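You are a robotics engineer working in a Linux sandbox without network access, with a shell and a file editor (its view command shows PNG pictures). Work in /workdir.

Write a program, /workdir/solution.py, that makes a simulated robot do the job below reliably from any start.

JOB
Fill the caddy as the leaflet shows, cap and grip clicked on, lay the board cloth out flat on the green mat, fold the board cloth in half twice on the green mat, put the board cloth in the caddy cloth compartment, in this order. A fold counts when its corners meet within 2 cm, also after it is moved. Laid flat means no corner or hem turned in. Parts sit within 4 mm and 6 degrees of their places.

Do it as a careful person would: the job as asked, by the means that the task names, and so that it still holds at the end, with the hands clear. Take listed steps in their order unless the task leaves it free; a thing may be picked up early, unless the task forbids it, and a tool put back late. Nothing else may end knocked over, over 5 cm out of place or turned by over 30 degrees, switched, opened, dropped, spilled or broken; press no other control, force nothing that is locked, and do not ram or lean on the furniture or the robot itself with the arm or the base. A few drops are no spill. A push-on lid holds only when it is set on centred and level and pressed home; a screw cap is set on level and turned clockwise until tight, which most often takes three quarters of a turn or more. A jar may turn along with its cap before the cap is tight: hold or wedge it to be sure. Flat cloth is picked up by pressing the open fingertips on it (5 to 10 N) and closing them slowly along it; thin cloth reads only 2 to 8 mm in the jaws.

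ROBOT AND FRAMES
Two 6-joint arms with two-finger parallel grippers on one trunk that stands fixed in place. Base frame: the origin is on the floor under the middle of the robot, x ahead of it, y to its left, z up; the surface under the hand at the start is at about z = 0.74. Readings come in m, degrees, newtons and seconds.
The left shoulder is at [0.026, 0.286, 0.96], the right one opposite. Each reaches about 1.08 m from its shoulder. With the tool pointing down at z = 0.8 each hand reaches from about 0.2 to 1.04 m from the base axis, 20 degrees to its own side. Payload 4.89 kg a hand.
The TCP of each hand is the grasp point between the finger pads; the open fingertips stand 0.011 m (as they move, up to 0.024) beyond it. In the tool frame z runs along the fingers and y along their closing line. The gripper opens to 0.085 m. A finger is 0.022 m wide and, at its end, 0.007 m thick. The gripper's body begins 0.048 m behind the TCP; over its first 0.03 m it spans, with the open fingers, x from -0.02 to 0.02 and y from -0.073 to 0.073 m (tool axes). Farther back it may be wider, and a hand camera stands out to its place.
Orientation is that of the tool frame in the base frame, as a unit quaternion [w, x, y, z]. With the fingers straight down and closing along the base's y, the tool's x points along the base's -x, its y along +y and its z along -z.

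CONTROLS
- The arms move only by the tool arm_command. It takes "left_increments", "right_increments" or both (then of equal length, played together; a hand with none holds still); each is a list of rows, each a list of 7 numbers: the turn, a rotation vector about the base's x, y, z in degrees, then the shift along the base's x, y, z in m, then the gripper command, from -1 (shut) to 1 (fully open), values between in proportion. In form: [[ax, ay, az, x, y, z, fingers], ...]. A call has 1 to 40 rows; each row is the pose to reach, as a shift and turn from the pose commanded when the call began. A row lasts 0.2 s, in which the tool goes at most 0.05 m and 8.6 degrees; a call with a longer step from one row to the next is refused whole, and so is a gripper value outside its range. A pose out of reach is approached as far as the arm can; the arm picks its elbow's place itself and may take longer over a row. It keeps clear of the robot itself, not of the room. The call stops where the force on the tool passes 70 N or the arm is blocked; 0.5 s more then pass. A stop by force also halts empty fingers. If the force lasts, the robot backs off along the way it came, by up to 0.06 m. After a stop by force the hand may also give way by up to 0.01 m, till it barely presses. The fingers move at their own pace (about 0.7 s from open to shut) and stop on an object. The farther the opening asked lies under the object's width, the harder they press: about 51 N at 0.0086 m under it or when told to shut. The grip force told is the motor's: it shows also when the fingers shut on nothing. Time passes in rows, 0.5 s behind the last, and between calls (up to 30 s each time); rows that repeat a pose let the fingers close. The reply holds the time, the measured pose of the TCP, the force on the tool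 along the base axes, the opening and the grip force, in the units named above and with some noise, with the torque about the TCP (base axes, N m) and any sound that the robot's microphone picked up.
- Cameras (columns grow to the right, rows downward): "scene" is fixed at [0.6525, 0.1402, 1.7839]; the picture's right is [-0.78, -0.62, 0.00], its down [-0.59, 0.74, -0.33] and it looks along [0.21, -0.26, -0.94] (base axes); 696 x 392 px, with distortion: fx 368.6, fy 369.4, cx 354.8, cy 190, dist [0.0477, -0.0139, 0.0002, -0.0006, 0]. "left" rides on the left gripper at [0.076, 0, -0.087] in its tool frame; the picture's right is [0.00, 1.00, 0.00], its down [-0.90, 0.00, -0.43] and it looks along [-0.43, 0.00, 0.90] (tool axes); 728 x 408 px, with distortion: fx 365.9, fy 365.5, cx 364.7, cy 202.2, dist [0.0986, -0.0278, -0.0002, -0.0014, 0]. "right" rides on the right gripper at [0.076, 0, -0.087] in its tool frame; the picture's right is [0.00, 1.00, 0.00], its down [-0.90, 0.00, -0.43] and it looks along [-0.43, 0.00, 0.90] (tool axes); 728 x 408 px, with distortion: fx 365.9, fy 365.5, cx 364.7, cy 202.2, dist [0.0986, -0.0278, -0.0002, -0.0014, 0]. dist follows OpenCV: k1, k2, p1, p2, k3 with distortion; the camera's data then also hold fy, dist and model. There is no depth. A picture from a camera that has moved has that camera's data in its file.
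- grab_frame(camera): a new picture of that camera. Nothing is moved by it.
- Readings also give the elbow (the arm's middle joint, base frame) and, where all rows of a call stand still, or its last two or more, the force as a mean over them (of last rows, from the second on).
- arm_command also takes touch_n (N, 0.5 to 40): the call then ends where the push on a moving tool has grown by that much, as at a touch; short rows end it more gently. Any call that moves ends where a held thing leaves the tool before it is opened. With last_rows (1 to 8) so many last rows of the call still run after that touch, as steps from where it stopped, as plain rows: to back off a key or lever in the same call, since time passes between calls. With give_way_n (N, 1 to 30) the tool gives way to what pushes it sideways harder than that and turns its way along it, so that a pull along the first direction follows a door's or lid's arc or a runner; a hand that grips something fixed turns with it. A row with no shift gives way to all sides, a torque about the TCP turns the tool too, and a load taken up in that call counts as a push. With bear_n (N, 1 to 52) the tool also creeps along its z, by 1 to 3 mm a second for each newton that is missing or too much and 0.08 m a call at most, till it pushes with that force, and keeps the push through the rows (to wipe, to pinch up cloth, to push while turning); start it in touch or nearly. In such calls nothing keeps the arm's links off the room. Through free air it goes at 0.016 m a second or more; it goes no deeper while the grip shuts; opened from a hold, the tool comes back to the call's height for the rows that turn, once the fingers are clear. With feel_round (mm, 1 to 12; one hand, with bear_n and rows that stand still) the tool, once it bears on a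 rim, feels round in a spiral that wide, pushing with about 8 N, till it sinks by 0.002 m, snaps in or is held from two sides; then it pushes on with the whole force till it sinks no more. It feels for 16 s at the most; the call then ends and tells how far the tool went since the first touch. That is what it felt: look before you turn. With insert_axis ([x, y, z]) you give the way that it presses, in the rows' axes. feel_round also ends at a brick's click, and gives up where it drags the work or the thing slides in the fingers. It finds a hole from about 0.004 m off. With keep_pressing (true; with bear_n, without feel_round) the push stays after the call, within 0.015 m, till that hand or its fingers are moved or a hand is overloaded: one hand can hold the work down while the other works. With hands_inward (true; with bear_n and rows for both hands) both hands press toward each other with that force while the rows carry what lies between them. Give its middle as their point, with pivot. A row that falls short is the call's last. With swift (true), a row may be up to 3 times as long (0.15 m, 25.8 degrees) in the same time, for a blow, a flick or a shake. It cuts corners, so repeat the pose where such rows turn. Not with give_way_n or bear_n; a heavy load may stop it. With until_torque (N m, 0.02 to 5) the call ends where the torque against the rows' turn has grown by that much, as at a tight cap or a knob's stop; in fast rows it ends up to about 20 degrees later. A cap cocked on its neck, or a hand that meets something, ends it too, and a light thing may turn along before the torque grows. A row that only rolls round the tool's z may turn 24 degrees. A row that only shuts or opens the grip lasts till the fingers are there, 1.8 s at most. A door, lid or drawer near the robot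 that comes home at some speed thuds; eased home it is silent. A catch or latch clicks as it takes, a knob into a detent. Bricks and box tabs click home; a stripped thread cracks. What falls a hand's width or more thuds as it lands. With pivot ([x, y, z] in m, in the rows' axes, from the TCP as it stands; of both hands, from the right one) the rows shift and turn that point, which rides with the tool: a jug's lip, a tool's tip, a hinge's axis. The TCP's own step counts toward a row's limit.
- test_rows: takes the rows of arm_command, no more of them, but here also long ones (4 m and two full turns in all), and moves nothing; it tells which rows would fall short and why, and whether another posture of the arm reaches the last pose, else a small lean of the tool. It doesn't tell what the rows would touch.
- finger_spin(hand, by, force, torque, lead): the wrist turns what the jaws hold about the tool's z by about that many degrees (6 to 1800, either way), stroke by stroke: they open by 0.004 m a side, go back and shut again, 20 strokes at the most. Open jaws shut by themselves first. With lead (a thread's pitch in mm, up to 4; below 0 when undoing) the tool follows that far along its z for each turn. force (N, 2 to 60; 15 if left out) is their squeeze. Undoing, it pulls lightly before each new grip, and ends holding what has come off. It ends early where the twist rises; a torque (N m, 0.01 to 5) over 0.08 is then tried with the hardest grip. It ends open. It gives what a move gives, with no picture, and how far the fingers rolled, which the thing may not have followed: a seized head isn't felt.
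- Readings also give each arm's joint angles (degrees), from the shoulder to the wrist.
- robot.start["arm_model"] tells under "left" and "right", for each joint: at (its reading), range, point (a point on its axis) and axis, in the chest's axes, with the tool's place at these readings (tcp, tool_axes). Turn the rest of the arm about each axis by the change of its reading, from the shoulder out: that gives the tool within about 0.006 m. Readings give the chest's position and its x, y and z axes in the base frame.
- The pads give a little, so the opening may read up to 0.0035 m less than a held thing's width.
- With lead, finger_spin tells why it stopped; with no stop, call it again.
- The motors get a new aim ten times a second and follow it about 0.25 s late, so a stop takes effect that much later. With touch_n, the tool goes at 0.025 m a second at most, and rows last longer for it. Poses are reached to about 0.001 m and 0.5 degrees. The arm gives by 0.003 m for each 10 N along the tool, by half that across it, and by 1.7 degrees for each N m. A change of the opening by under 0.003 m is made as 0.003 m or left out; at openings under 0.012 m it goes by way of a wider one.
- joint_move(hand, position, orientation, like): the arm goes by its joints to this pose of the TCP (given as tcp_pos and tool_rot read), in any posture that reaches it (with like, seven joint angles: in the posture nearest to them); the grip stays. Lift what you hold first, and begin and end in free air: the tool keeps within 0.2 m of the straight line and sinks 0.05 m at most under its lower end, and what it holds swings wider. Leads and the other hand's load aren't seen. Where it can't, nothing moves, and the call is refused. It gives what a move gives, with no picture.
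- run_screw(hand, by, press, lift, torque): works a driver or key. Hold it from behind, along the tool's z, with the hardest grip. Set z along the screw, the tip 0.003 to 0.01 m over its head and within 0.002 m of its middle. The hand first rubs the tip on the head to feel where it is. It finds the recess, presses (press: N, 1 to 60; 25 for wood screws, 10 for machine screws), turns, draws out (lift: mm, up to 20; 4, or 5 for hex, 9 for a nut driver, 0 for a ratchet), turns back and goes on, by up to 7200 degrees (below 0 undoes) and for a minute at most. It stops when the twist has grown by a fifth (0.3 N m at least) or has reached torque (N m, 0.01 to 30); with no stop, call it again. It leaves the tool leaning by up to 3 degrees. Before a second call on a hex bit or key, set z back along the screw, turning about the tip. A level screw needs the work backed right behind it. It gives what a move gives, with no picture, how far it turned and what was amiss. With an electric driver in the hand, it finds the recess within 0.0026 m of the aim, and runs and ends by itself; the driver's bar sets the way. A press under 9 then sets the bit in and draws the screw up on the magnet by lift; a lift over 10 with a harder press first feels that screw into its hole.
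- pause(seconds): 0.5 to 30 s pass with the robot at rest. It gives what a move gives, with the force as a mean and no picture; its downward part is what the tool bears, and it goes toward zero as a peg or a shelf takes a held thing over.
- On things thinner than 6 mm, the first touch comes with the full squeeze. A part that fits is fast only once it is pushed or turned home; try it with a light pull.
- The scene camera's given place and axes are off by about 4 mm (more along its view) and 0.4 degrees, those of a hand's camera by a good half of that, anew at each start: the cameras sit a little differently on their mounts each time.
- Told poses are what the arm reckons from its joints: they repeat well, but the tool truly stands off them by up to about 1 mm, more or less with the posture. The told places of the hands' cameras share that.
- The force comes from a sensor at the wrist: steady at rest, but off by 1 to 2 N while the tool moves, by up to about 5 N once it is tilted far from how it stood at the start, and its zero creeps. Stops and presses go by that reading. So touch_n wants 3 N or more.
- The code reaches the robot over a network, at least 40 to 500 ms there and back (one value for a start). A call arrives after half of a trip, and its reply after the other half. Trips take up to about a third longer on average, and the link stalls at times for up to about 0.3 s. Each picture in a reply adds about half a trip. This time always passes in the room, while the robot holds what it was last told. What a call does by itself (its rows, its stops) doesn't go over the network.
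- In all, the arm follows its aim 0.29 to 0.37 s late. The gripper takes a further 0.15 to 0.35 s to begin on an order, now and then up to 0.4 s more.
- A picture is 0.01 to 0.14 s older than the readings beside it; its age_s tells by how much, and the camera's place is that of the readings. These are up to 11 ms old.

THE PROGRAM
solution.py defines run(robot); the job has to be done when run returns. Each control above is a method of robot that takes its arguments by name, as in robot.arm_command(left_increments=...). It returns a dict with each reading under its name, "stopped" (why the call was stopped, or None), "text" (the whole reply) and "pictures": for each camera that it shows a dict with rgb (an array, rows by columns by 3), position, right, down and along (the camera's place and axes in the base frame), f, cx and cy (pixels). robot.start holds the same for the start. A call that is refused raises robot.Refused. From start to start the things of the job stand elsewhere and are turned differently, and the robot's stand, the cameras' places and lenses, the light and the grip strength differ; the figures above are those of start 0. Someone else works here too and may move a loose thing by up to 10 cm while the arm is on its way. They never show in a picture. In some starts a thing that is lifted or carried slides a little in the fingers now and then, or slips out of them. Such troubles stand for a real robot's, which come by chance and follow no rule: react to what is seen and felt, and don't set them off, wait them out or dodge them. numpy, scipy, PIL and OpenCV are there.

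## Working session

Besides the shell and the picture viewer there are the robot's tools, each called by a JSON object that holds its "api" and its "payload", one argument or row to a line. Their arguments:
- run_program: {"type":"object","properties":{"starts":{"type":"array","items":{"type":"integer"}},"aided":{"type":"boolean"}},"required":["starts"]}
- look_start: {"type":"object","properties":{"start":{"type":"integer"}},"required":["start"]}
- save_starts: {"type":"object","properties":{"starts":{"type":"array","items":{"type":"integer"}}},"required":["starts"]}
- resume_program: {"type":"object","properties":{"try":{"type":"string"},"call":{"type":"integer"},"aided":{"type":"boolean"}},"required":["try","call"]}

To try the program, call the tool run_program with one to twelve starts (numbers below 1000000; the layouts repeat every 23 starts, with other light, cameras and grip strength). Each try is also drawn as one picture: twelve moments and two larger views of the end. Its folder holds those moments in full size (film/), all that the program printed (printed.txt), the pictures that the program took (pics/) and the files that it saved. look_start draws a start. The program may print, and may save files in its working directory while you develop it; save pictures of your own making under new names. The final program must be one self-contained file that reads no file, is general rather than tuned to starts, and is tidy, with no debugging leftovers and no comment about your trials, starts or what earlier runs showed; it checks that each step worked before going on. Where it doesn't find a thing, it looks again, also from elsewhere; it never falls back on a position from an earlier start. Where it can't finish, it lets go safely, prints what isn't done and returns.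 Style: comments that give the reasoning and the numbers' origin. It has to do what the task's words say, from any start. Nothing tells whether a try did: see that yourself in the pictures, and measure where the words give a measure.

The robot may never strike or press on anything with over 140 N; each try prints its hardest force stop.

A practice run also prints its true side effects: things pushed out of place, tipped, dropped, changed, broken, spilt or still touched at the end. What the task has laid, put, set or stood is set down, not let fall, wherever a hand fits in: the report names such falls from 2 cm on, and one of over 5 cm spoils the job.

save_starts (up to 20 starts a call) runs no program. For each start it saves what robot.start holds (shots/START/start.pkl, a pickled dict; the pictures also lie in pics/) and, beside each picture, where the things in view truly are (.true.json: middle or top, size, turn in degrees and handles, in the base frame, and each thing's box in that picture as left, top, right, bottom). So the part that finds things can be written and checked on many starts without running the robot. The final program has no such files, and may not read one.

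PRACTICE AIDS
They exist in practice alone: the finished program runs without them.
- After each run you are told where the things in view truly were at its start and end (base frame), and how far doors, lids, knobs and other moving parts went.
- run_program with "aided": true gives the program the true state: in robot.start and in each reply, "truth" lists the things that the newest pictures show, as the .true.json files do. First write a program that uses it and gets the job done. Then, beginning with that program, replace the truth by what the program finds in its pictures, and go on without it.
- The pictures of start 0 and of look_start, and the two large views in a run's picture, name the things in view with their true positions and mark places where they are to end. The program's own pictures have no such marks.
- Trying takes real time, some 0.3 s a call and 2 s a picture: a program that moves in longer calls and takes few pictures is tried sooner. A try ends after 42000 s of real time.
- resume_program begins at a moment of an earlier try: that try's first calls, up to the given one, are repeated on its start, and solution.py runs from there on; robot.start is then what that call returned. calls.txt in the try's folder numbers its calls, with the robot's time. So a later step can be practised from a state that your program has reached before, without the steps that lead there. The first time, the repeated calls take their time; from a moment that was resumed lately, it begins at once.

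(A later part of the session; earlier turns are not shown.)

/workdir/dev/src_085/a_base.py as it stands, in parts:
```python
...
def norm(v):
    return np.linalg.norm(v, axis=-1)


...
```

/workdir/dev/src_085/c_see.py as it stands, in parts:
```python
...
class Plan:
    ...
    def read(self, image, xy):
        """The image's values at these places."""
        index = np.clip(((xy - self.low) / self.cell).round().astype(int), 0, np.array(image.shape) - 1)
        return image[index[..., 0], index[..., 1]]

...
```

{"api": "run_program", "payload": {
  "starts": [71,76,77,81,82,72,74,78,79,80,85,89],
  "aided": true
}}

```text
start 71: the program ran to its end; ended at 3346 s after 1194 calls; force stops 0; side effects: none; picture: runs/086_start71/film.png
truly, at the start (base frame, m): kit caddy middle [0.76, -0.118, 0.759], turned -177.0 degrees; kit pen middle [0.945, -0.428, 0.812], turned -90.0 degrees; kit pen middle [0.945, -0.336, 0.812], turned -90.0 degrees; kit pen middle [0.945, -0.474, 0.812], turned -90.0 degrees; kit pen middle [0.945, -0.382, 0.812], turned -90.0 degrees; cleaner bottle middle [0.968, -0.253, 0.798], turned -42.0 degrees; eraser pad middle [0.825, -0.399, 0.751], turned -119.0 degrees; spray cap middle [1.024, -0.455, 0.755], turned 141.0 degrees; eraser grip middle [0.737, -0.581, 0.751], turned 166.0 degrees; board cloth middle [0.87, 0.356, 0.76], its own corners [[0.759, 0.319, 0.741], [0.872, 0.333, 0.741], [0.947, 0.454, 0.741], [0.874, 0.292, 0.742]], 23% lying open; green mat top [0.835, 0.108, 0.742], turned -90.0 degrees; caddy cloth compartment top [0.758, -0.066, 0.746], turned -177.0 degrees
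truly, at the end (base frame, m): kit caddy middle [0.754, -0.294, 0.758], turned -91.0 degrees; kit pen middle [0.889, -0.213, 0.812], turned 11.0 degrees; kit pen middle [0.888, -0.249, 0.812], turned 40.0 degrees; kit pen middle [0.888, -0.285, 0.812], turned 12.0 degrees; kit pen middle [0.888, -0.321, 0.812], turned 16.0 degrees; cleaner bottle middle [0.856, -0.369, 0.803], turned 57.0 degrees; eraser pad middle [0.835, -0.26, 0.782], turned -91.0 degrees; spray cap middle [0.856, -0.369, 0.851], turned -117.0 degrees; eraser grip middle [0.835, -0.26, 0.797], turned -91.0 degrees; board cloth middle [0.633, 0.116, 0.719], its own corners [[0.569, -0.022, 0.632], [0.755, -0.026, 0.746], [0.757, 0.262, 0.748], [0.571, 0.263, 0.63]], 65% lying open; green mat top [0.835, 0.108, 0.742], turned -90.0 degrees; caddy cloth compartment top [0.702, -0.293, 0.744], turned -91.0 degrees
DONE filling the caddy 336
Not done: spreading, folding and stowing the cloth, because time cap.

start 76: the program ran to its end; ended at 3350 s after 1206 calls; force stops 0; side effects: none; picture: runs/086_start76/film.png
truly, at the start (base frame, m): kit caddy middle [0.852, -0.168, 0.758], turned 89.0 degrees; kit pen middle [0.945, -0.428, 0.812], turned -90.0 degrees; kit pen middle [0.945, -0.336, 0.812], turned -90.0 degrees; kit pen middle [0.945, -0.474, 0.812], turned -90.0 degrees; kit pen middle [0.945, -0.382, 0.812], turned -90.0 degrees; cleaner bottle middle [0.76, -0.556, 0.798], turned 147.0 degrees; eraser pad middle [0.667, -0.383, 0.751], turned -44.0 degrees; spray cap middle [0.872, -0.501, 0.755], turned 79.0 degrees; eraser grip middle [0.817, -0.414, 0.751], turned -89.0 degrees; board cloth middle [0.788, 0.344, 0.759], its own corners [[0.676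, 0.307, 0.741], [0.779, 0.323, 0.741], [0.885, 0.449, 0.741], [0.791, 0.267, 0.744]], 26% lying open; green mat top [0.835, 0.108, 0.742], turned -90.0 degrees; caddy cloth compartment top [0.904, -0.169, 0.744], turned 89.0 degrees
truly, at the end (base frame, m): kit caddy middle [0.756, -0.295, 0.758], turned -90.0 degrees; kit pen middle [0.89, -0.212, 0.812], turned 102.0 degrees; kit pen middle [0.89, -0.248, 0.812], turned 60.0 degrees; kit pen middle [0.89, -0.284, 0.812], turned 25.0 degrees; kit pen middle [0.89, -0.32, 0.812], turned 13.0 degrees; cleaner bottle middle [0.861, -0.367, 0.803], turned 11.0 degrees; eraser pad middle [0.837, -0.26, 0.782], turned 91.0 degrees; spray cap middle [0.861, -0.367, 0.851], turned -65.0 degrees; eraser grip middle [0.837, -0.26, 0.797], turned 91.0 degrees; board cloth middle [0.778, 0.027, 0.748], its own corners [[0.849, 0.103, 0.747], [0.847, 0.099, 0.75], [0.839, 0.093, 0.752], [0.845, 0.089, 0.743]], 26% lying open; green mat top [0.835, 0.108, 0.742], turned -90.0 degrees; caddy cloth compartment top [0.704, -0.295, 0.744], turned -90.0 degrees
DONE filling the caddy 340
Not done: spreading, folding and stowing the cloth, because time cap.

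start 77: the program ran to its end; ended at 3319 s after 1365 calls; force stops 0; side effects: none; picture: runs/086_start77/film.png
truly, at the start (base frame, m): kit caddy middle [0.857, -0.108, 0.76], turned -107.0 degrees; kit pen middle [0.945, -0.478, 0.812], turned -90.0 degrees; kit pen middle [0.945, -0.386, 0.812], turned -90.0 degrees; kit pen middle [0.945, -0.524, 0.812], turned -90.0 degrees; kit pen middle [0.945, -0.432, 0.812], turned -90.0 degrees; cleaner bottle middle [1.132, -0.404, 0.798], turned -61.0 degrees; eraser pad middle [0.755, -0.52, 0.751], turned 29.0 degrees; spray cap middle [1.059, -0.447, 0.755], turned 28.0 degrees; eraser grip middle [0.825, -0.339, 0.751], turned -177.0 degrees; board cloth middle [0.848, 0.242, 0.762], its own corners [[0.76, 0.172, 0.743], [0.847, 0.232, 0.742], [0.898, 0.363, 0.741], [0.854, 0.18, 0.743]], 25% lying open; green mat top [0.835, 0.058, 0.742], turned -90.0 degrees; caddy cloth compartment top [0.807, -0.093, 0.746], turned -107.0 degrees
truly, at the end (base frame, m): kit caddy middle [0.754, -0.299, 0.758], turned -90.0 degrees; kit pen middle [0.888, -0.217, 0.812], turned -47.0 degrees; kit pen middle [0.888, -0.253, 0.812], turned 42.0 degrees; kit pen middle [0.888, -0.289, 0.812], turned 4.0 degrees; kit pen middle [0.889, -0.325, 0.812], turned -5.0 degrees; cleaner bottle middle [0.858, -0.373, 0.803], turned -35.0 degrees; eraser pad middle [0.836, -0.266, 0.782], turned 90.0 degrees; spray cap middle [0.858, -0.373, 0.851], turned 62.0 degrees; eraser grip middle [0.836, -0.266, 0.797], turned -90.0 degrees; board cloth middle [0.658, 0.06, 0.732], its own corners [[0.79, 0.211, 0.745], [0.563, 0.203, 0.663], [0.57, -0.089, 0.668], [0.799, -0.084, 0.743]], 80% lying open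; green mat top [0.835, 0.058, 0.742], turned -90.0 degrees; caddy cloth compartment top [0.702, -0.3, 0.744], turned -90.0 degrees
NOT IN PLACE bottle
   found bottle [ 0.8557 -0.2289  0.74  ] 1.0000
DONE filling the caddy 318
Not done: spreading, folding and stowing the cloth, because time cap.

start 81: the program ran to its end; ended at 3363 s after 1331 calls; force stops 0; side effects: none; picture: runs/086_start81/film.png
truly, at the start (base frame, m): kit caddy middle [0.853, -0.157, 0.76], turned 156.0 degrees; kit pen middle [0.945, -0.478, 0.812], turned -90.0 degrees; kit pen middle [0.945, -0.386, 0.812], turned -90.0 degrees; kit pen middle [0.945, -0.524, 0.812], turned -90.0 degrees; kit pen middle [0.945, -0.432, 0.812], turned -90.0 degrees; cleaner bottle middle [1.102, -0.404, 0.798], turned 13.0 degrees; eraser pad middle [0.718, -0.5, 0.751], turned -18.0 degrees; spray cap middle [0.838, -0.606, 0.755], turned 59.0 degrees; eraser grip middle [0.686, -0.398, 0.751], turned -14.0 degrees; board cloth middle [0.832, 0.259, 0.759], its own corners [[0.74, 0.218, 0.743], [0.835, 0.244, 0.741], [0.939, 0.362, 0.741], [0.846, 0.171, 0.755]], 21% lying open; green mat top [0.835, 0.058, 0.742], turned -90.0 degrees; caddy cloth compartment top [0.874, -0.11, 0.746], turned 156.0 degrees
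truly, at the end (base frame, m): kit caddy middle [0.755, -0.301, 0.758], turned -91.0 degrees; kit pen middle [0.89, -0.221, 0.812], turned 35.0 degrees; kit pen middle [0.89, -0.257, 0.812], turned 40.0 degrees; kit pen middle [0.889, -0.294, 0.812], turned 26.0 degrees; kit pen middle [0.888, -0.33, 0.812], turned 20.0 degrees; cleaner bottle middle [0.857, -0.377, 0.803], turned 136.0 degrees; eraser pad middle [0.837, -0.269, 0.782], turned 89.0 degrees; spray cap middle [0.857, -0.377, 0.851], turned -163.0 degrees; eraser grip middle [0.837, -0.269, 0.797], turned 89.0 degrees; board cloth middle [0.704, -0.301, 0.753], its own corners [[0.758, -0.228, 0.745], [0.752, -0.234, 0.753], [0.772, -0.231, 0.761], [0.773, -0.237, 0.756]], 26% lying open; green mat top [0.835, 0.058, 0.742], turned -90.0 degrees; caddy cloth compartment top [0.703, -0.301, 0.744], turned -91.0 degrees
NOT IN PLACE bottle
   found bottle [ 0.7429 -0.2217  0.746 ] 1.0000
DONE filling the caddy 291
Not done: spreading, folding and stowing the cloth, because time cap.

start 82: the program ran to its end; ended at 3274 s after 1275 calls; force stops 0; side effects: none; picture: runs/086_start82/film.png
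truly, at the start (base frame, m): kit caddy middle [0.765, -0.077, 0.76], turned -157.0 degrees; kit pen middle [0.945, -0.428, 0.812], turned -90.0 degrees; kit pen middle [0.945, -0.336, 0.812], turned -90.0 degrees; kit pen middle [0.945, -0.474, 0.812], turned -90.0 degrees; kit pen middle [0.945, -0.382, 0.812], turned -90.0 degrees; cleaner bottle middle [0.974, -0.558, 0.798], turned 176.0 degrees; eraser pad middle [0.7, -0.323, 0.751], turned -18.0 degrees; spray cap middle [0.797, -0.525, 0.755], turned -133.0 degrees; eraser grip middle [0.837, -0.413, 0.751], turned 146.0 degrees; board cloth middle [0.836, 0.305, 0.762], its own corners [[0.749, 0.251, 0.743], [0.848, 0.287, 0.741], [0.877, 0.395, 0.743], [0.868, 0.23, 0.743]], 19% lying open; green mat top [0.835, 0.108, 0.742], turned -90.0 degrees; caddy cloth compartment top [0.744, -0.029, 0.746], turned -157.0 degrees
truly, at the end (base frame, m): kit caddy middle [0.755, -0.293, 0.758], turned -90.0 degrees; kit pen middle [0.889, -0.211, 0.812], turned -3.0 degrees; kit pen middle [0.889, -0.247, 0.812], turned 40.0 degrees; kit pen middle [0.889, -0.283, 0.812], turned 0.0 degrees; kit pen middle [0.889, -0.318, 0.812], turned -9.0 degrees; cleaner bottle middle [0.86, -0.366, 0.803], turned -90.0 degrees; eraser pad middle [0.837, -0.258, 0.782], turned 90.0 degrees; spray cap middle [0.86, -0.366, 0.851], turned -39.0 degrees; eraser grip middle [0.837, -0.258, 0.797], turned -90.0 degrees; board cloth middle [0.769, 0.159, 0.758], its own corners [[0.798, 0.173, 0.743], [0.807, 0.106, 0.748], [0.855, 0.152, 0.756], [0.632, 0.159, 0.741]], 29% lying open; green mat top [0.835, 0.108, 0.742], turned -90.0 degrees; caddy cloth compartment top [0.703, -0.293, 0.744], turned -90.0 degrees
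DONE filling the caddy 297
Not done: spreading, folding and stowing the cloth, because the cloth does not lie flat.

start 72: the program ran to its end; ended at 3285 s after 1388 calls; force stops 0; side effects: none; picture: runs/086_start72/film.png
truly, at the start (base frame, m): kit caddy middle [0.765, -0.004, 0.76], turned -161.0 degrees; kit pen middle [0.945, -0.328, 0.812], turned -90.0 degrees; kit pen middle [0.945, -0.236, 0.812], turned -90.0 degrees; kit pen middle [0.945, -0.374, 0.812], turned -90.0 degrees; kit pen middle [0.945, -0.282, 0.812], turned -90.0 degrees; cleaner bottle middle [0.837, -0.258, 0.798], turned -160.0 degrees; eraser pad middle [0.697, -0.271, 0.751], turned -45.0 degrees; spray cap middle [1.033, -0.386, 0.755], turned -31.0 degrees; eraser grip middle [0.875, -0.49, 0.751], turned -152.0 degrees; board cloth middle [0.877, 0.426, 0.759], its own corners [[0.771, 0.399, 0.741], [0.873, 0.407, 0.741], [0.978, 0.521, 0.741], [0.863, 0.364, 0.743]], 26% lying open; green mat top [0.835, 0.208, 0.742], turned -90.0 degrees; caddy cloth compartment top [0.748, 0.046, 0.746], turned -161.0 degrees
truly, at the end (base frame, m): kit caddy middle [0.754, -0.196, 0.758], turned -90.0 degrees; kit pen middle [0.888, -0.112, 0.812], turned -6.0 degrees; kit pen middle [0.888, -0.148, 0.812], turned 42.0 degrees; kit pen middle [0.888, -0.185, 0.812], turned -3.0 degrees; kit pen middle [0.889, -0.221, 0.812], turned -7.0 degrees; cleaner bottle middle [0.859, -0.268, 0.803], turned -73.0 degrees; eraser pad middle [0.835, -0.16, 0.782], turned 90.0 degrees; spray cap middle [0.859, -0.268, 0.851], turned 58.0 degrees; eraser grip middle [0.835, -0.16, 0.797], turned -90.0 degrees; board cloth middle [0.662, 0.204, 0.732], its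 own corners [[0.575, 0.346, 0.67], [0.8, 0.353, 0.749], [0.798, 0.055, 0.743], [0.585, 0.07, 0.676]], 78% lying open; green mat top [0.835, 0.208, 0.742], turned -90.0 degrees; caddy cloth compartment top [0.702, -0.196, 0.744], turned -90.0 degrees
DONE filling the caddy 277
Not done: spreading, folding and stowing the cloth, because the cloth does not lie flat.

start 74: the program ran to its end; ended at 3343 s after 1246 calls; force stops 0; side effects: none; picture: runs/086_start74/film.png
truly, at the start (base frame, m): kit caddy middle [0.852, -0.216, 0.759], turned 103.0 degrees; kit pen middle [0.945, -0.528, 0.812], turned -90.0 degrees; kit pen middle [0.945, -0.436, 0.812], turned -90.0 degrees; kit pen middle [0.945, -0.574, 0.812], turned -90.0 degrees; kit pen middle [0.945, -0.482, 0.812], turned -90.0 degrees; cleaner bottle middle [0.652, -0.519, 0.798], turned 86.0 degrees; eraser pad middle [0.814, -0.468, 0.751], turned 1.0 degrees; spray cap middle [0.998, -0.539, 0.755], turned -129.0 degrees; eraser grip middle [0.866, -0.66, 0.751], turned -68.0 degrees; board cloth middle [0.836, 0.192, 0.763], its own corners [[0.731, 0.125, 0.745], [0.826, 0.184, 0.741], [0.894, 0.309, 0.743], [0.846, 0.125, 0.743]], 22% lying open; green mat top [0.835, 0.008, 0.742], turned -90.0 degrees; caddy cloth compartment top [0.903, -0.204, 0.746], turned 103.0 degrees
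truly, at the end (base frame, m): kit caddy middle [0.755, -0.299, 0.758], turned -90.0 degrees; kit pen middle [0.89, -0.218, 0.812], turned 93.0 degrees; kit pen middle [0.889, -0.254, 0.812], turned 61.0 degrees; kit pen middle [0.889, -0.29, 0.812], turned 35.0 degrees; kit pen middle [0.889, -0.326, 0.812], turned 28.0 degrees; cleaner bottle middle [0.858, -0.374, 0.803], turned -71.0 degrees; eraser pad middle [0.837, -0.267, 0.782], turned -90.0 degrees; spray cap middle [0.858, -0.374, 0.851], turned 60.0 degrees; eraser grip middle [0.837, -0.267, 0.797], turned 90.0 degrees; board cloth middle [0.658, 0.01, 0.731], its own corners [[0.569, 0.157, 0.668], [0.79, 0.155, 0.743], [0.793, -0.141, 0.743], [0.573, -0.125, 0.675]], 79% lying open; green mat top [0.835, 0.008, 0.742], turned -90.0 degrees; caddy cloth compartment top [0.703, -0.299, 0.744], turned -90.0 degrees
boxed in cap
solution.py:1135: RuntimeWarning: invalid value encountered in arccos
  dbg('take', name, part.p, 'lean %.0f' % np.degrees(np.arccos(-R[2, 2])), 'roll %.0f' % posture(RIGHT, p, R)[1], way, room, square)  #DBG
DONE filling the caddy 394
Not done: spreading, folding and stowing the cloth, because time cap.

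start 78: the program ran to its end; ended at 3326 s after 1303 calls; force stops 0; side effects: none; picture: runs/086_start78/film.png
truly, at the start (base frame, m): kit caddy middle [0.881, -0.304, 0.758], turned -89.0 degrees; kit pen middle [0.945, -0.528, 0.812], turned -90.0 degrees; kit pen middle [0.945, -0.436, 0.812], turned -90.0 degrees; kit pen middle [0.945, -0.574, 0.812], turned -90.0 degrees; kit pen middle [0.945, -0.482, 0.812], turned -90.0 degrees; cleaner bottle middle [0.956, -0.623, 0.798], turned 35.0 degrees; eraser pad middle [0.653, -0.49, 0.751], turned -156.0 degrees; spray cap middle [1.027, -0.49, 0.755], turned 69.0 degrees; eraser grip middle [0.789, -0.506, 0.751], turned -138.0 degrees; board cloth middle [0.882, 0.263, 0.758], its own corners [[0.772, 0.229, 0.742], [0.879, 0.228, 0.741], [0.927, 0.386, 0.745], [0.921, 0.161, 0.743]], 30% lying open; green mat top [0.835, 0.008, 0.742], turned -90.0 degrees; caddy cloth compartment top [0.829, -0.305, 0.744], turned -89.0 degrees
truly, at the end (base frame, m): kit caddy middle [0.756, -0.3, 0.758], turned -90.0 degrees; kit pen middle [0.891, -0.219, 0.812], turned -59.0 degrees; kit pen middle [0.891, -0.255, 0.812], turned -75.0 degrees; kit pen middle [0.891, -0.292, 0.812], turned 5.0 degrees; kit pen middle [0.89, -0.327, 0.812], turned 2.0 degrees; cleaner bottle middle [0.861, -0.375, 0.803], turned -118.0 degrees; eraser pad middle [0.84, -0.268, 0.782], turned -90.0 degrees; spray cap middle [0.861, -0.375, 0.851], turned 70.0 degrees; eraser grip middle [0.84, -0.268, 0.797], turned -90.0 degrees; board cloth middle [0.813, 0.006, 0.744], its own corners [[0.961, 0.151, 0.743], [0.965, -0.138, 0.743], [0.667, -0.143, 0.744], [0.664, 0.15, 0.743]], 99% lying open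; green mat top [0.835, 0.008, 0.742], turned -90.0 degrees; caddy cloth compartment top [0.704, -0.3, 0.744], turned -90.0 degrees
MOVED blue pen False
  felt blue pen 7 [-0.0022  0.0044  0.0294] [0.31 0.09 7.18] 0.0156
MOVED blue pen False
DONE filling the caddy 505
Not done: spreading, folding and stowing the cloth, because time cap.

start 79: the program ran to its end; ended at 3315 s after 1342 calls; force stops 0; side effects: none; picture: runs/086_start79/film.png
truly, at the start (base frame, m): kit caddy middle [0.822, -0.1, 0.76], turned -106.0 degrees; kit pen middle [0.945, -0.428, 0.812], turned -90.0 degrees; kit pen middle [0.945, -0.336, 0.812], turned -90.0 degrees; kit pen middle [0.945, -0.474, 0.812], turned -90.0 degrees; kit pen middle [0.945, -0.382, 0.812], turned -90.0 degrees; cleaner bottle middle [1.066, -0.397, 0.798], turned -2.0 degrees; eraser pad middle [0.779, -0.343, 0.751], turned 131.0 degrees; spray cap middle [0.922, -0.547, 0.755], turned 94.0 degrees; eraser grip middle [0.724, -0.5, 0.751], turned -1.0 degrees; board cloth middle [0.864, 0.332, 0.757], its own corners [[0.749, 0.325, 0.741], [0.843, 0.33, 0.741], [0.994, 0.404, 0.741], [0.862, 0.266, 0.743]], 27% lying open; green mat top [0.835, 0.108, 0.742], turned -90.0 degrees; caddy cloth compartment top [0.772, -0.085, 0.746], turned -106.0 degrees
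truly, at the end (base frame, m): kit caddy middle [0.752, -0.296, 0.758], turned -89.0 degrees; kit pen middle [0.885, -0.211, 0.812], turned -27.0 degrees; kit pen middle [0.885, -0.247, 0.812], turned 46.0 degrees; kit pen middle [0.886, -0.283, 0.812], turned 4.0 degrees; kit pen middle [0.887, -0.319, 0.812], turned -2.0 degrees; cleaner bottle middle [0.858, -0.368, 0.803], turned 27.0 degrees; eraser pad middle [0.834, -0.259, 0.782], turned 92.0 degrees; spray cap middle [0.858, -0.368, 0.851], turned 132.0 degrees; eraser grip middle [0.834, -0.259, 0.797], turned 92.0 degrees; board cloth middle [0.746, 0.127, 0.759], its own corners [[0.727, 0.126, 0.746], [0.648, 0.156, 0.754], [0.64, 0.152, 0.741], [0.779, 0.116, 0.747]], 25% lying open; green mat top [0.835, 0.108, 0.742], turned -90.0 degrees; caddy cloth compartment top [0.7, -0.296, 0.744], turned -89.0 degrees
SLIPPED bottle 151.0000 [ 1.0541 -0.3956  0.9329]
   found bottle [ 1.0804 -0.3837  0.74  ] 1.0000
NOT IN PLACE bottle
   found bottle [ 0.8624 -0.2409  0.7455] 1.0000
DONE filling the caddy 366
Not done: spreading, folding and stowing the cloth, because time cap.

start 80: the program ran to its end; ended at 3335 s after 1319 calls; force stops 0; side effects: none; picture: runs/086_start80/film.png
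truly, at the start (base frame, m): kit caddy middle [0.781, -0.127, 0.76], turned 167.0 degrees; kit pen middle [0.945, -0.428, 0.812], turned -90.0 degrees; kit pen middle [0.945, -0.336, 0.812], turned -90.0 degrees; kit pen middle [0.945, -0.474, 0.812], turned -90.0 degrees; kit pen middle [0.945, -0.382, 0.812], turned -90.0 degrees; cleaner bottle middle [0.87, -0.523, 0.798], turned -34.0 degrees; eraser pad middle [0.756, -0.466, 0.751], turned 89.0 degrees; spray cap middle [0.966, -0.162, 0.755], turned -58.0 degrees; eraser grip middle [1.066, -0.376, 0.751], turned -135.0 degrees; board cloth middle [0.834, 0.303, 0.76], its own corners [[0.743, 0.262, 0.743], [0.836, 0.3, 0.741], [0.885, 0.395, 0.749], [0.846, 0.228, 0.743]], 23% lying open; green mat top [0.835, 0.108, 0.742], turned -90.0 degrees; caddy cloth compartment top [0.793, -0.076, 0.746], turned 167.0 degrees
truly, at the end (base frame, m): kit caddy middle [0.756, -0.297, 0.758], turned -90.0 degrees; kit pen middle [0.89, -0.214, 0.812], turned 23.0 degrees; kit pen middle [0.89, -0.25, 0.812], turned 37.0 degrees; kit pen middle [0.89, -0.287, 0.812], turned 23.0 degrees; kit pen middle [0.89, -0.322, 0.812], turned 17.0 degrees; cleaner bottle middle [0.859, -0.37, 0.803], turned 94.0 degrees; eraser pad middle [0.837, -0.262, 0.782], turned -90.0 degrees; spray cap middle [0.859, -0.37, 0.851], turned 44.0 degrees; eraser grip middle [0.837, -0.262, 0.797], turned -90.0 degrees; board cloth middle [0.646, 0.11, 0.726], its own corners [[0.765, 0.27, 0.749], [0.581, 0.242, 0.645], [0.577, -0.045, 0.657], [0.783, -0.026, 0.743]], 72% lying open; green mat top [0.835, 0.108, 0.742], turned -90.0 degrees; caddy cloth compartment top [0.704, -0.297, 0.744], turned -90.0 degrees
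  tap [ 0.     -0.0015] [0.0001 0.0013 0.0044]
  tap [0.     0.0015] [-0.0006 -0.0007 -0.0006]
DONE filling the caddy 303
Not done: spreading, folding and stowing the cloth, because time cap.

start 85: the program ran to its end; ended at 303 s after 151 calls; force stops 0; side effects: care cap is still touched; picture: runs/086_start85/film.png
truly, at the start (base frame, m): kit caddy middle [0.861, -0.049, 0.76], turned -146.0 degrees; kit pen middle [0.945, -0.428, 0.812], turned -90.0 degrees; kit pen middle [0.945, -0.336, 0.812], turned -90.0 degrees; kit pen middle [0.945, -0.474, 0.812], turned -90.0 degrees; kit pen middle [0.945, -0.382, 0.812], turned -90.0 degrees; cleaner bottle middle [1.096, -0.428, 0.798], turned 85.0 degrees; eraser pad middle [0.708, -0.369, 0.751], turned -89.0 degrees; spray cap middle [1.03, -0.331, 0.755], turned 135.0 degrees; eraser grip middle [0.734, -0.497, 0.751], turned -98.0 degrees; board cloth middle [0.871, 0.356, 0.758], its own corners [[0.759, 0.333, 0.741], [0.866, 0.318, 0.742], [0.961, 0.454, 0.743], [0.857, 0.277, 0.741]], 26% lying open; green mat top [0.835, 0.108, 0.742], turned -90.0 degrees; caddy cloth compartment top [0.832, -0.006, 0.747], turned -146.0 degrees
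truly, at the end (base frame, m): kit caddy middle [0.802, -0.069, 0.76], turned -147.0 degrees; kit pen middle [0.945, -0.428, 0.812], turned -90.0 degrees; kit pen middle [0.946, -0.336, 0.812], turned -90.0 degrees; kit pen middle [0.945, -0.474, 0.812], turned -90.0 degrees; kit pen middle [0.945, -0.382, 0.812], turned -90.0 degrees; cleaner bottle middle [0.795, -0.197, 0.804], turned 99.0 degrees; eraser pad middle [0.874, -0.119, 0.784], turned -147.0 degrees; spray cap middle [0.554, -0.45, 0.995], turned 19.0 degrees; eraser grip middle [0.874, -0.119, 0.799], turned -147.0 degrees; board cloth middle [0.871, 0.356, 0.758], its own corners [[0.759, 0.333, 0.741], [0.866, 0.318, 0.742], [0.961, 0.454, 0.743], [0.857, 0.277, 0.741]], 26% lying open; green mat top [0.835, 0.108, 0.742], turned -90.0 degrees; caddy cloth compartment top [0.774, -0.025, 0.746], turned -147.0 degrees
  tap [ 0.     -0.0015] [0.0004 0.0007 0.0044]
  tap [0.     0.0015] [ 0.0012 -0.0013  0.    ]
NOT IN PLACE bottle
   found bottle [ 0.7954 -0.1976  0.7458] 1.0000
SLIPPED cap 216.2000 [ 1.0169 -0.3057  0.8865]
   found cap [ 1.0344 -0.332   0.7509] 0.0035
Not done: filling the caddy, because row 7 steps farther than a row can; nothing moved.

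start 89: the program ran to its end; ended at 3347 s after 1382 calls; force stops 0; side effects: none; picture: runs/086_start89/film.png
truly, at the start (base frame, m): kit caddy middle [0.876, -0.032, 0.76], turned -152.0 degrees; kit pen middle [0.945, -0.428, 0.812], turned -90.0 degrees; kit pen middle [0.945, -0.336, 0.812], turned -90.0 degrees; kit pen middle [0.945, -0.474, 0.812], turned -90.0 degrees; kit pen middle [0.945, -0.382, 0.812], turned -90.0 degrees; cleaner bottle middle [1.022, -0.536, 0.798], turned -98.0 degrees; eraser pad middle [0.681, -0.345, 0.751], turned 91.0 degrees; spray cap middle [0.875, -0.475, 0.755], turned 24.0 degrees; eraser grip middle [0.797, -0.384, 0.751], turned 154.0 degrees; board cloth middle [0.835, 0.378, 0.76], its own corners [[0.767, 0.287, 0.741], [0.861, 0.357, 0.741], [0.846, 0.514, 0.741], [0.879, 0.317, 0.75]], 21% lying open; green mat top [0.835, 0.108, 0.742], turned -90.0 degrees; caddy cloth compartment top [0.852, 0.015, 0.747], turned -152.0 degrees
truly, at the end (base frame, m): kit caddy middle [0.754, -0.292, 0.758], turned -90.0 degrees; kit pen middle [0.887, -0.209, 0.812], turned 23.0 degrees; kit pen middle [0.887, -0.245, 0.812], turned 62.0 degrees; kit pen middle [0.888, -0.281, 0.812], turned 0.0 degrees; kit pen middle [0.888, -0.317, 0.812], turned -9.0 degrees; cleaner bottle middle [0.859, -0.365, 0.803], turned -12.0 degrees; eraser pad middle [0.835, -0.257, 0.782], turned 90.0 degrees; spray cap middle [0.859, -0.365, 0.851], turned 110.0 degrees; eraser grip middle [0.835, -0.257, 0.797], turned -90.0 degrees; board cloth middle [0.66, 0.115, 0.732], its own corners [[0.792, 0.263, 0.752], [0.556, 0.252, 0.679], [0.567, -0.031, 0.67], [0.796, -0.032, 0.743]], 79% lying open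; green mat top [0.835, 0.108, 0.742], turned -90.0 degrees; caddy cloth compartment top [0.702, -0.292, 0.744], turned -90.0 degrees
NOT IN PLACE bottle
   found bottle [ 0.7789 -0.1599  0.7466] 1.0000
DONE filling the caddy 295
Not done: spreading, folding and stowing the cloth, because time cap.
```

```bash
cd /workdir; cat > dev/cyc.py <<'EOF'
import sys,glob,re,ast,numpy as np
np.set_printoptions(linewidth=200,suppress=True)
def cycles(*runs):
    out=[]
    for run in runs:
      for d in sorted(glob.glob('/workdir/runs/%s_start*'%run)):
        try: L=open(d+'/log.txt').read().split('\n')
        except FileNotFoundError: continue
        last=None; c=None; pic=None
        for l in L:
            if l.startswith('  pic'): pic=l.split()[1]
            m=re.match(r'TRUE (\w+) (\d+) (\[\[.*\]\]) open',l)
            if m:
                C=np.array(ast.literal_eval(m[3])); tag=m[1]
                if tag=='look': last=C
                elif c is not None and not c.get('end'):
                    c[tag]=C[c['order']]*1000; c.setdefault('all',[]).append((tag,c[tag])); c['t1']=int(m[2]); c['pic_'+tag]=pic
            if l.startswith('FLAT') and last is not None:
                q=last-last.mean(0); f=lambda sx,sy:int(np.argmax(q[:,0]*sx+q[:,1]*sy))
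                o=[f(1,1),f(-1,1),f(-1,-1),f(1,-1)]
                c=dict(id=d.split('/')[-1].replace('_start','_'),dir=d,t=int(l.split()[1]),order=o,flat=last[o]*1000,strips=[],P={},notes=[]); out.append(c)
            if c is None or c.get('end'): continue
            if l.startswith('  strip'): c['strips'].append(round(1000*float(l.split()[-1])))
            if l.startswith('PICK'): c['P'][l.split()[1]]=l.split()[2].rstrip('0') if '.' in l else l.split()[2]
            if l.startswith(('  scooped','  faces')): c['g_'+l.split()[0]]=[round(1000*float(x),1) for x in re.findall(r'[\d.]+',l.split(']')[0])]
            if l.startswith('LOST'): c['notes'].append('LOST')
            m=re.match(r'(FOLD2|STOWED|EDGE2) \d+ est (\d+) \[(.*?)\] \[(.*?)\]',l)
            if m: c['est_'+m[1]]=(int(m[2]),list(map(int,m[3].split())),list(map(int,m[4].split())))
            if l.startswith(('SPOILT','ACCEPTED')): c['end']=l.split()[0]
    return out
def mx(D): return max(np.linalg.norm(a-b) for a in D for b in D)
def rel(D): return ' '.join('%4d%4d%4d |'%tuple(q) for q in (D-D.mean(0)).round())
if __name__=='__main__':
    for c in cycles(*sys.argv[1:]):
        f=c.get('fold1'); 
        print(c['id'],c['t'],'f1',None if f is None else round(max(np.linalg.norm(f[0]-f[1]),np.linalg.norm(f[2]-f[3]))),c['strips'],
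          *['%s %d%s'%(k[0]+k[-1],round(mx(c[k])),'(%d)'%c['est_'+k][0] if 'est_'+k in c else '') for k in ('FOLD2','scooped','edge','STOWED') if k in c],*c['notes'],c.get('end','')[:3])
EOF
python3 dev/cyc.py 086
```

```text
086_71 826 f1 10 [0, 9] F2 25(2) sd 27 ee 29 SD 134 SPO
086_72 558 f1 5 [0, 8] F2 8(8) sd 10 ee 25 SD 29(31) SPO
086_72 1019 f1 12 [0, 8] F2 22(9) sd 22 ee 21 SD 21(8) SPO
086_74 692 f1 10 [0, 9] F2 16(17) sd 14 LOST SPO
086_74 1231 f1 17 [0, 6, 16] F2 35(10) sd 39 ee 35 SD 45(16) SPO
086_76 552 f1 4 [0, 8] F2 14(9) sd 18 ee 47 LOST SPO
086_76 3184 f1 11 [0, 10] F2 15(14) sd 15 LOST SPO
086_77 557 f1 12 [0, 11] F2 28(24) sd 32 ee 33 SD 28(27) SPO
086_77 1046 f1 15 [3, 0, 10] F2 10(10) sd 24 ee 27 SD 54(27) SPO
086_78 1187 f1 10 [] SPO
086_78 1322 f1 17 [0, 12] F2 16(17) sd 17 ee 16 SD 22(9) ACC
086_78 2632 f1 9 [0, 16] F2 31(26) sd 30 LOST SPO
086_79 588 f1 6 [0, 7] F2 36(36) SPO
086_79 957 f1 5 [0, 0, 6, 10] F2 19(4) sd 20 ee 18 SD 18(19) SPO
086_79 1618 f1 25 [] SPO
086_79 2315 f1 14 [6, 10] LOST SPO
086_79 3023 f1 27 [0, 14] F2 23(22) sd 22 ee 21 SD 16(14) SPO
086_80 546 f1 5 [2, 8] F2 16(17) sd 15 ee 17 SD 11(6) ACC
086_80 1190 f1 9 [0, 8] F2 17(13) sd 22 ee 27 SD 33(25) SPO
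086_80 1747 f1 8 [0, 10] F2 13(15) sd 11 ee 10 SD 14(3) ACC
086_80 2416 f1 6 [0, 10] F2 10(9) sd 11 ee 8 SD 22(8) ACC
086_80 3048 f1 12 [0, 7] F2 15(13) sd 16 LOST SPO
086_81 524 f1 8 [0, 0, 8] F2 21(16) sd 20 ee 16 SD 13(8) ACC
086_81 1318 f1 16 [0, 12] F2 24(16) sd 21 ee 24 SD 25(23) SPO
086_81 1824 f1 7 [0, 12] F2 22(18) sd 22 ee 21 SD 17(12) SPO
086_81 2303 f1 7 [0, 12] F2 19(12) sd 17 ee 16 SD 21(16) SPO
086_81 3130 f1 6 [0, 6, 10] F2 18(13) sd 19 ee 18 SD 22(20) SPO
086_82 573 f1 9 [0, 9] F2 12(10) sd 12 ee 11 SD 17(10) ACC
086_89 1137 f1 14 [3, 10] F2 18(11) sd 18 ee 18 SD 34(21) SPO
086_89 1891 f1 4 [0, 7] F2 15(16) sd 15 LOST SPO
```

```bash
cd /workdir; cat > dev/seq.py <<'EOF'
import sys,glob,re
for d in sorted(glob.glob('/workdir/runs/%s_start*'%sys.argv[1])):
    s=''
    for l in open(d+'/log.txt'):
        m=re.match(r'TRUE look (\d+) .* open ([\d.]+)',l)
        if m: s+='%d '%round(100*float(m[2]))
        for k,v in (('HANG','H'),('DRAW','D'),('SHAKE','S'),('OPEN OUT','O'),('spoilt','!'),('FLAT','\n   FLAT'),('SMOOTH','M'),('TUG','T'),('UNTUCK','U')):
            if l.startswith(k): s+=v+(l.split()[1]+' ' if k=='FLAT' else 'e' if k=='HANG' and float(l.split()[1])>0.29 else '')
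    print(d[-7:],s)
EOF
python3 dev/seq.py 086
```

```text
start71 23 O56 H60 H!62 S30 S41 H60 H77 77 H79 79 D100 
   FLAT826 51 27 26 30 30 S26 S23 S26 S34 S24 S36 S30 S41 H64 H69 69 H76 76 H74 74 H78 78 H72 72 H78 78 H76 76 D94 H78 78 H79 79 D95 H80 80 H78 78 D93 H!95 H77 77 D94 H78 78 D97 H77 77 D92 H80 80 H79 79 D94 H78 78 H77 77 D94 H!91 H79 79 H79 79 D95 H!87 H73 73 H79 79 D93 H!86 H65 65 
start72 26 O64 H75 H77 77 H77 77 D100 
   FLAT558 51 26 27 27 27 S44 H58 H70 H76 76 D100 
   FLAT1019 51 27 27 28 28 S24 S44 H61 H78 78 D98 H79 79 D98 H77 77 D99 H78 78 D99 H78 78 D98 H78 78 D100 H78 78 D99 H78 78 D99 H77 77 D100 H78 78 D99 H79 79 D99 H79 79 D99 H78 78 D100 H77 77 D100 H79 79 D100 H79 79 D99 H79 79 D100 H79 79 D99 H79 79 D100 H78 78 D100 H79 79 D99 H78 78 D99 H78 78 D100 H78 78 
start74 22 O60 H72 H72 H75 75 D100 
   FLAT692 52 26 28 S39 S34 S34 S27 S37 H65 H81 H77 77 D100 
   FLAT1231 51 26 26 27 27 27 S23 S33 S36 S33 S30 S24 S26 S28 S28 S25 S24 S30 S34 S34 He38 38 38 He40 40 40 H51 H79 H77 77 H77 77 H78 78 H80 80 H79 79 H78 78 H78 78 H78 78 H77 77 H78 78 H77 77 H78 78 H78 78 H80 80 H78 78 H79 79 H77 77 H78 78 H79 79 
start76 26 O67 H74 74 D100 
   FLAT552 52 28 28 18 S21 S18 S27 S52 H!51 H!52 H!50 H!49 H52 H74 H69 H71 H67 H69 H70 H70 H!69 H75 H75 H67 67 H71 71 H69 69 H78 78 D95 H78 78 H79 79 D96 96 H81 81 H80 80 D94 H78 78 D96 H78 78 D94 H80 80 D94 H81 81 D89 H81 81 D95 H78 78 D97 H77 77 D46 46 H67 67 D94 H77 77 D100 
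   FLAT3184 52 26 26 
start77 25 O!60 60 H73 H77 77 D99 
   FLAT557 51 27 26 27 27 S27 S21 S44 H68 H77 77 D100 
   FLAT1046 51 26 27 28 28 S25 S42 H53 H76 76 H78 78 D96 H78 78 D95 H78 78 D94 H78 78 D95 H79 79 D95 H80 80 D94 H75 75 H79 79 D95 H74 74 D94 H76 76 D95 H80 80 D93 93 H77 77 D93 H78 78 D93 H74 74 H79 79 D96 H78 78 D96 H!90 H79 79 D94 H79 79 D95 H80 80 D93 H81 81 D95 H!94 H79 79 D93 H80 80 H80 80 
start78 30 O70 H82 H!24 S30 S37 S33 S32 S28 S41 H49 H79 H77 77 H74 74 D98 
   FLAT1187 51 51 H77 77 D100 
   FLAT1322 51 27 26 27 27 27 S28 S26 S27 S37 S38 H40 H59 H77 77 H78 78 H78 78 D93 H77 77 D96 H77 77 D94 H78 78 D97 H76 76 H79 79 D95 H77 77 D93 H73 73 D99 
   FLAT2632 50 25 26 S49 H69 H76 76 H75 75 D98 H76 76 H76 76 D98 H76 76 D99 H76 76 D99 
start79 27 O67 H72 H78 78 D100 
   FLAT588 52 25 25 S36 S37 S42 He49 H76 76 D100 
   FLAT957 52 25 25 28 28 S24 S23 S31 S37 H32 He44 44 H74 H74 74 D99 
   FLAT1618 50 50 H52 H48 H77 77 H80 80 D94 94 H78 78 D95 95 H78 78 D95 H70 70 H78 78 D96 96 H80 80 D100 
   FLAT2315 50 21 S35 He49 H47 He45 H44 H46 S40 He39 39 H72 H73 73 H77 77 D100 
   FLAT3023 51 26 26 27 27 S25 
start80 23 O64 H77 H78 78 D100 100 
   FLAT546 52 27 27 26 26 S24 S25 S30 S41 H39 H47 H60 H76 76 D98 
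   FLAT1190 52 26 26 28 28 S24 S30 S32 He45 45 H60 H78 78 D100 
   FLAT1747 51 26 25 27 27 S30 S32 S37 H31 S31 S49 H71 H73 73 H77 77 D100 
   FLAT2416 52 27 26 26 26 S26 S28 S36 He41 H60 H74 74 D97 H77 77 D100 
   FLAT3048 50 26 26 S37 H70 H72 72 
start81 21 O67 H85 H78 78 D100 
   FLAT524 51 26 25 27 27 S28 S30 S42 H49 H49 H52 S32 S37 S42 H56 H77 77 D99 
   FLAT1318 50 25 25 27 27 S28 S21 S42 H62 H75 75 D100 
   FLAT1824 51 27 27 26 26 S27 S45 S51 H68 H77 77 D100 
   FLAT2303 50 25 26 27 27 S31 S32 S37 S34 S35 He48 H76 H71 H76 76 D99 H78 78 H78 78 D99 
   FLAT3130 51 26 27 26 26 
start82 19 O44 H!47 H74 H77 77 D100 
   FLAT573 51 25 26 27 27 S26 S20 S18 S17 S21 S33 He48 H61 H82 82 H!83 83 H78 78 D98 H76 76 H72 72 D94 H75 75 H81 81 D93 H71 71 H79 79 D93 H73 73 H80 80 D94 H75 75 H!78 78 H80 80 D95 H75 75 H71 71 D93 H74 74 H71 71 D93 H75 75 H70 70 H76 76 H78 78 D93 H76 76 H71 71 D94 H76 76 H!77 77 H69 69 H76 76 H71 71 D93 H75 75 H!29 
start85 
start89 21 O23 S31 S29 S28 S32 He!23 S26 S43 H78 78 H77 77 H80 80 D100 H77 77 H80 80 D100 H78 78 H79 79 D99 
   FLAT1137 51 26 26 26 26 S29 S31 S27 S44 He47 H72 H!71 H76 76 D100 H77 77 H76 76 D100 
   FLAT1891 52 25 26 S39 H58 H79 H77 77 D97 H77 77 D93 H76 76 D95 H!93 93 H73 73 D94 H77 77 D93 H!91 H69 69 D94 94 H77 77 D96 H!91 H76 76 D93 93 H79 79 D94 H77 77 D91 H68 68 H73 73 H!72 72 H75 75 H79 79 
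```

```bash
cd /workdir; cat dev/tm.py; grep -c . runs/086_start77/log.txt; ls runs/086_start77/t*.png | wc -l; python3 dev/tm.py 200 8 086_start77:19:43 086_start72:30:38 086_start74:50:58
```

```text
import sys,cv2,glob,numpy as np
# tm.py size cols dirs...
size,n=int(sys.argv[1]),int(sys.argv[2]); ims=[]
for d in sys.argv[3:]:
    a,b=0,999
    if ':' in d: d,a,b=d.split(':'); a=int(a); b=int(b)
    for k,f in list(enumerate(sorted(glob.glob('/workdir/runs/%s/t[0-9]*.png'%d))))[a:b]:
        im=cv2.resize(cv2.imread(f)[40:-40,40:-40],(size,size),interpolation=cv2.INTER_AREA)
        cv2.putText(im,'%s %d'%(d.split('start')[1],k),(3,size-4),0,0.45,(255,255,255),1); ims.append(im)
while len(ims)%n: ims.append(ims[0]*0)
cv2.imwrite('/workdir/dev/a.png',np.vstack([np.hstack(ims[k:k+n]) for k in range(0,len(ims),n)]))
1032
97
```

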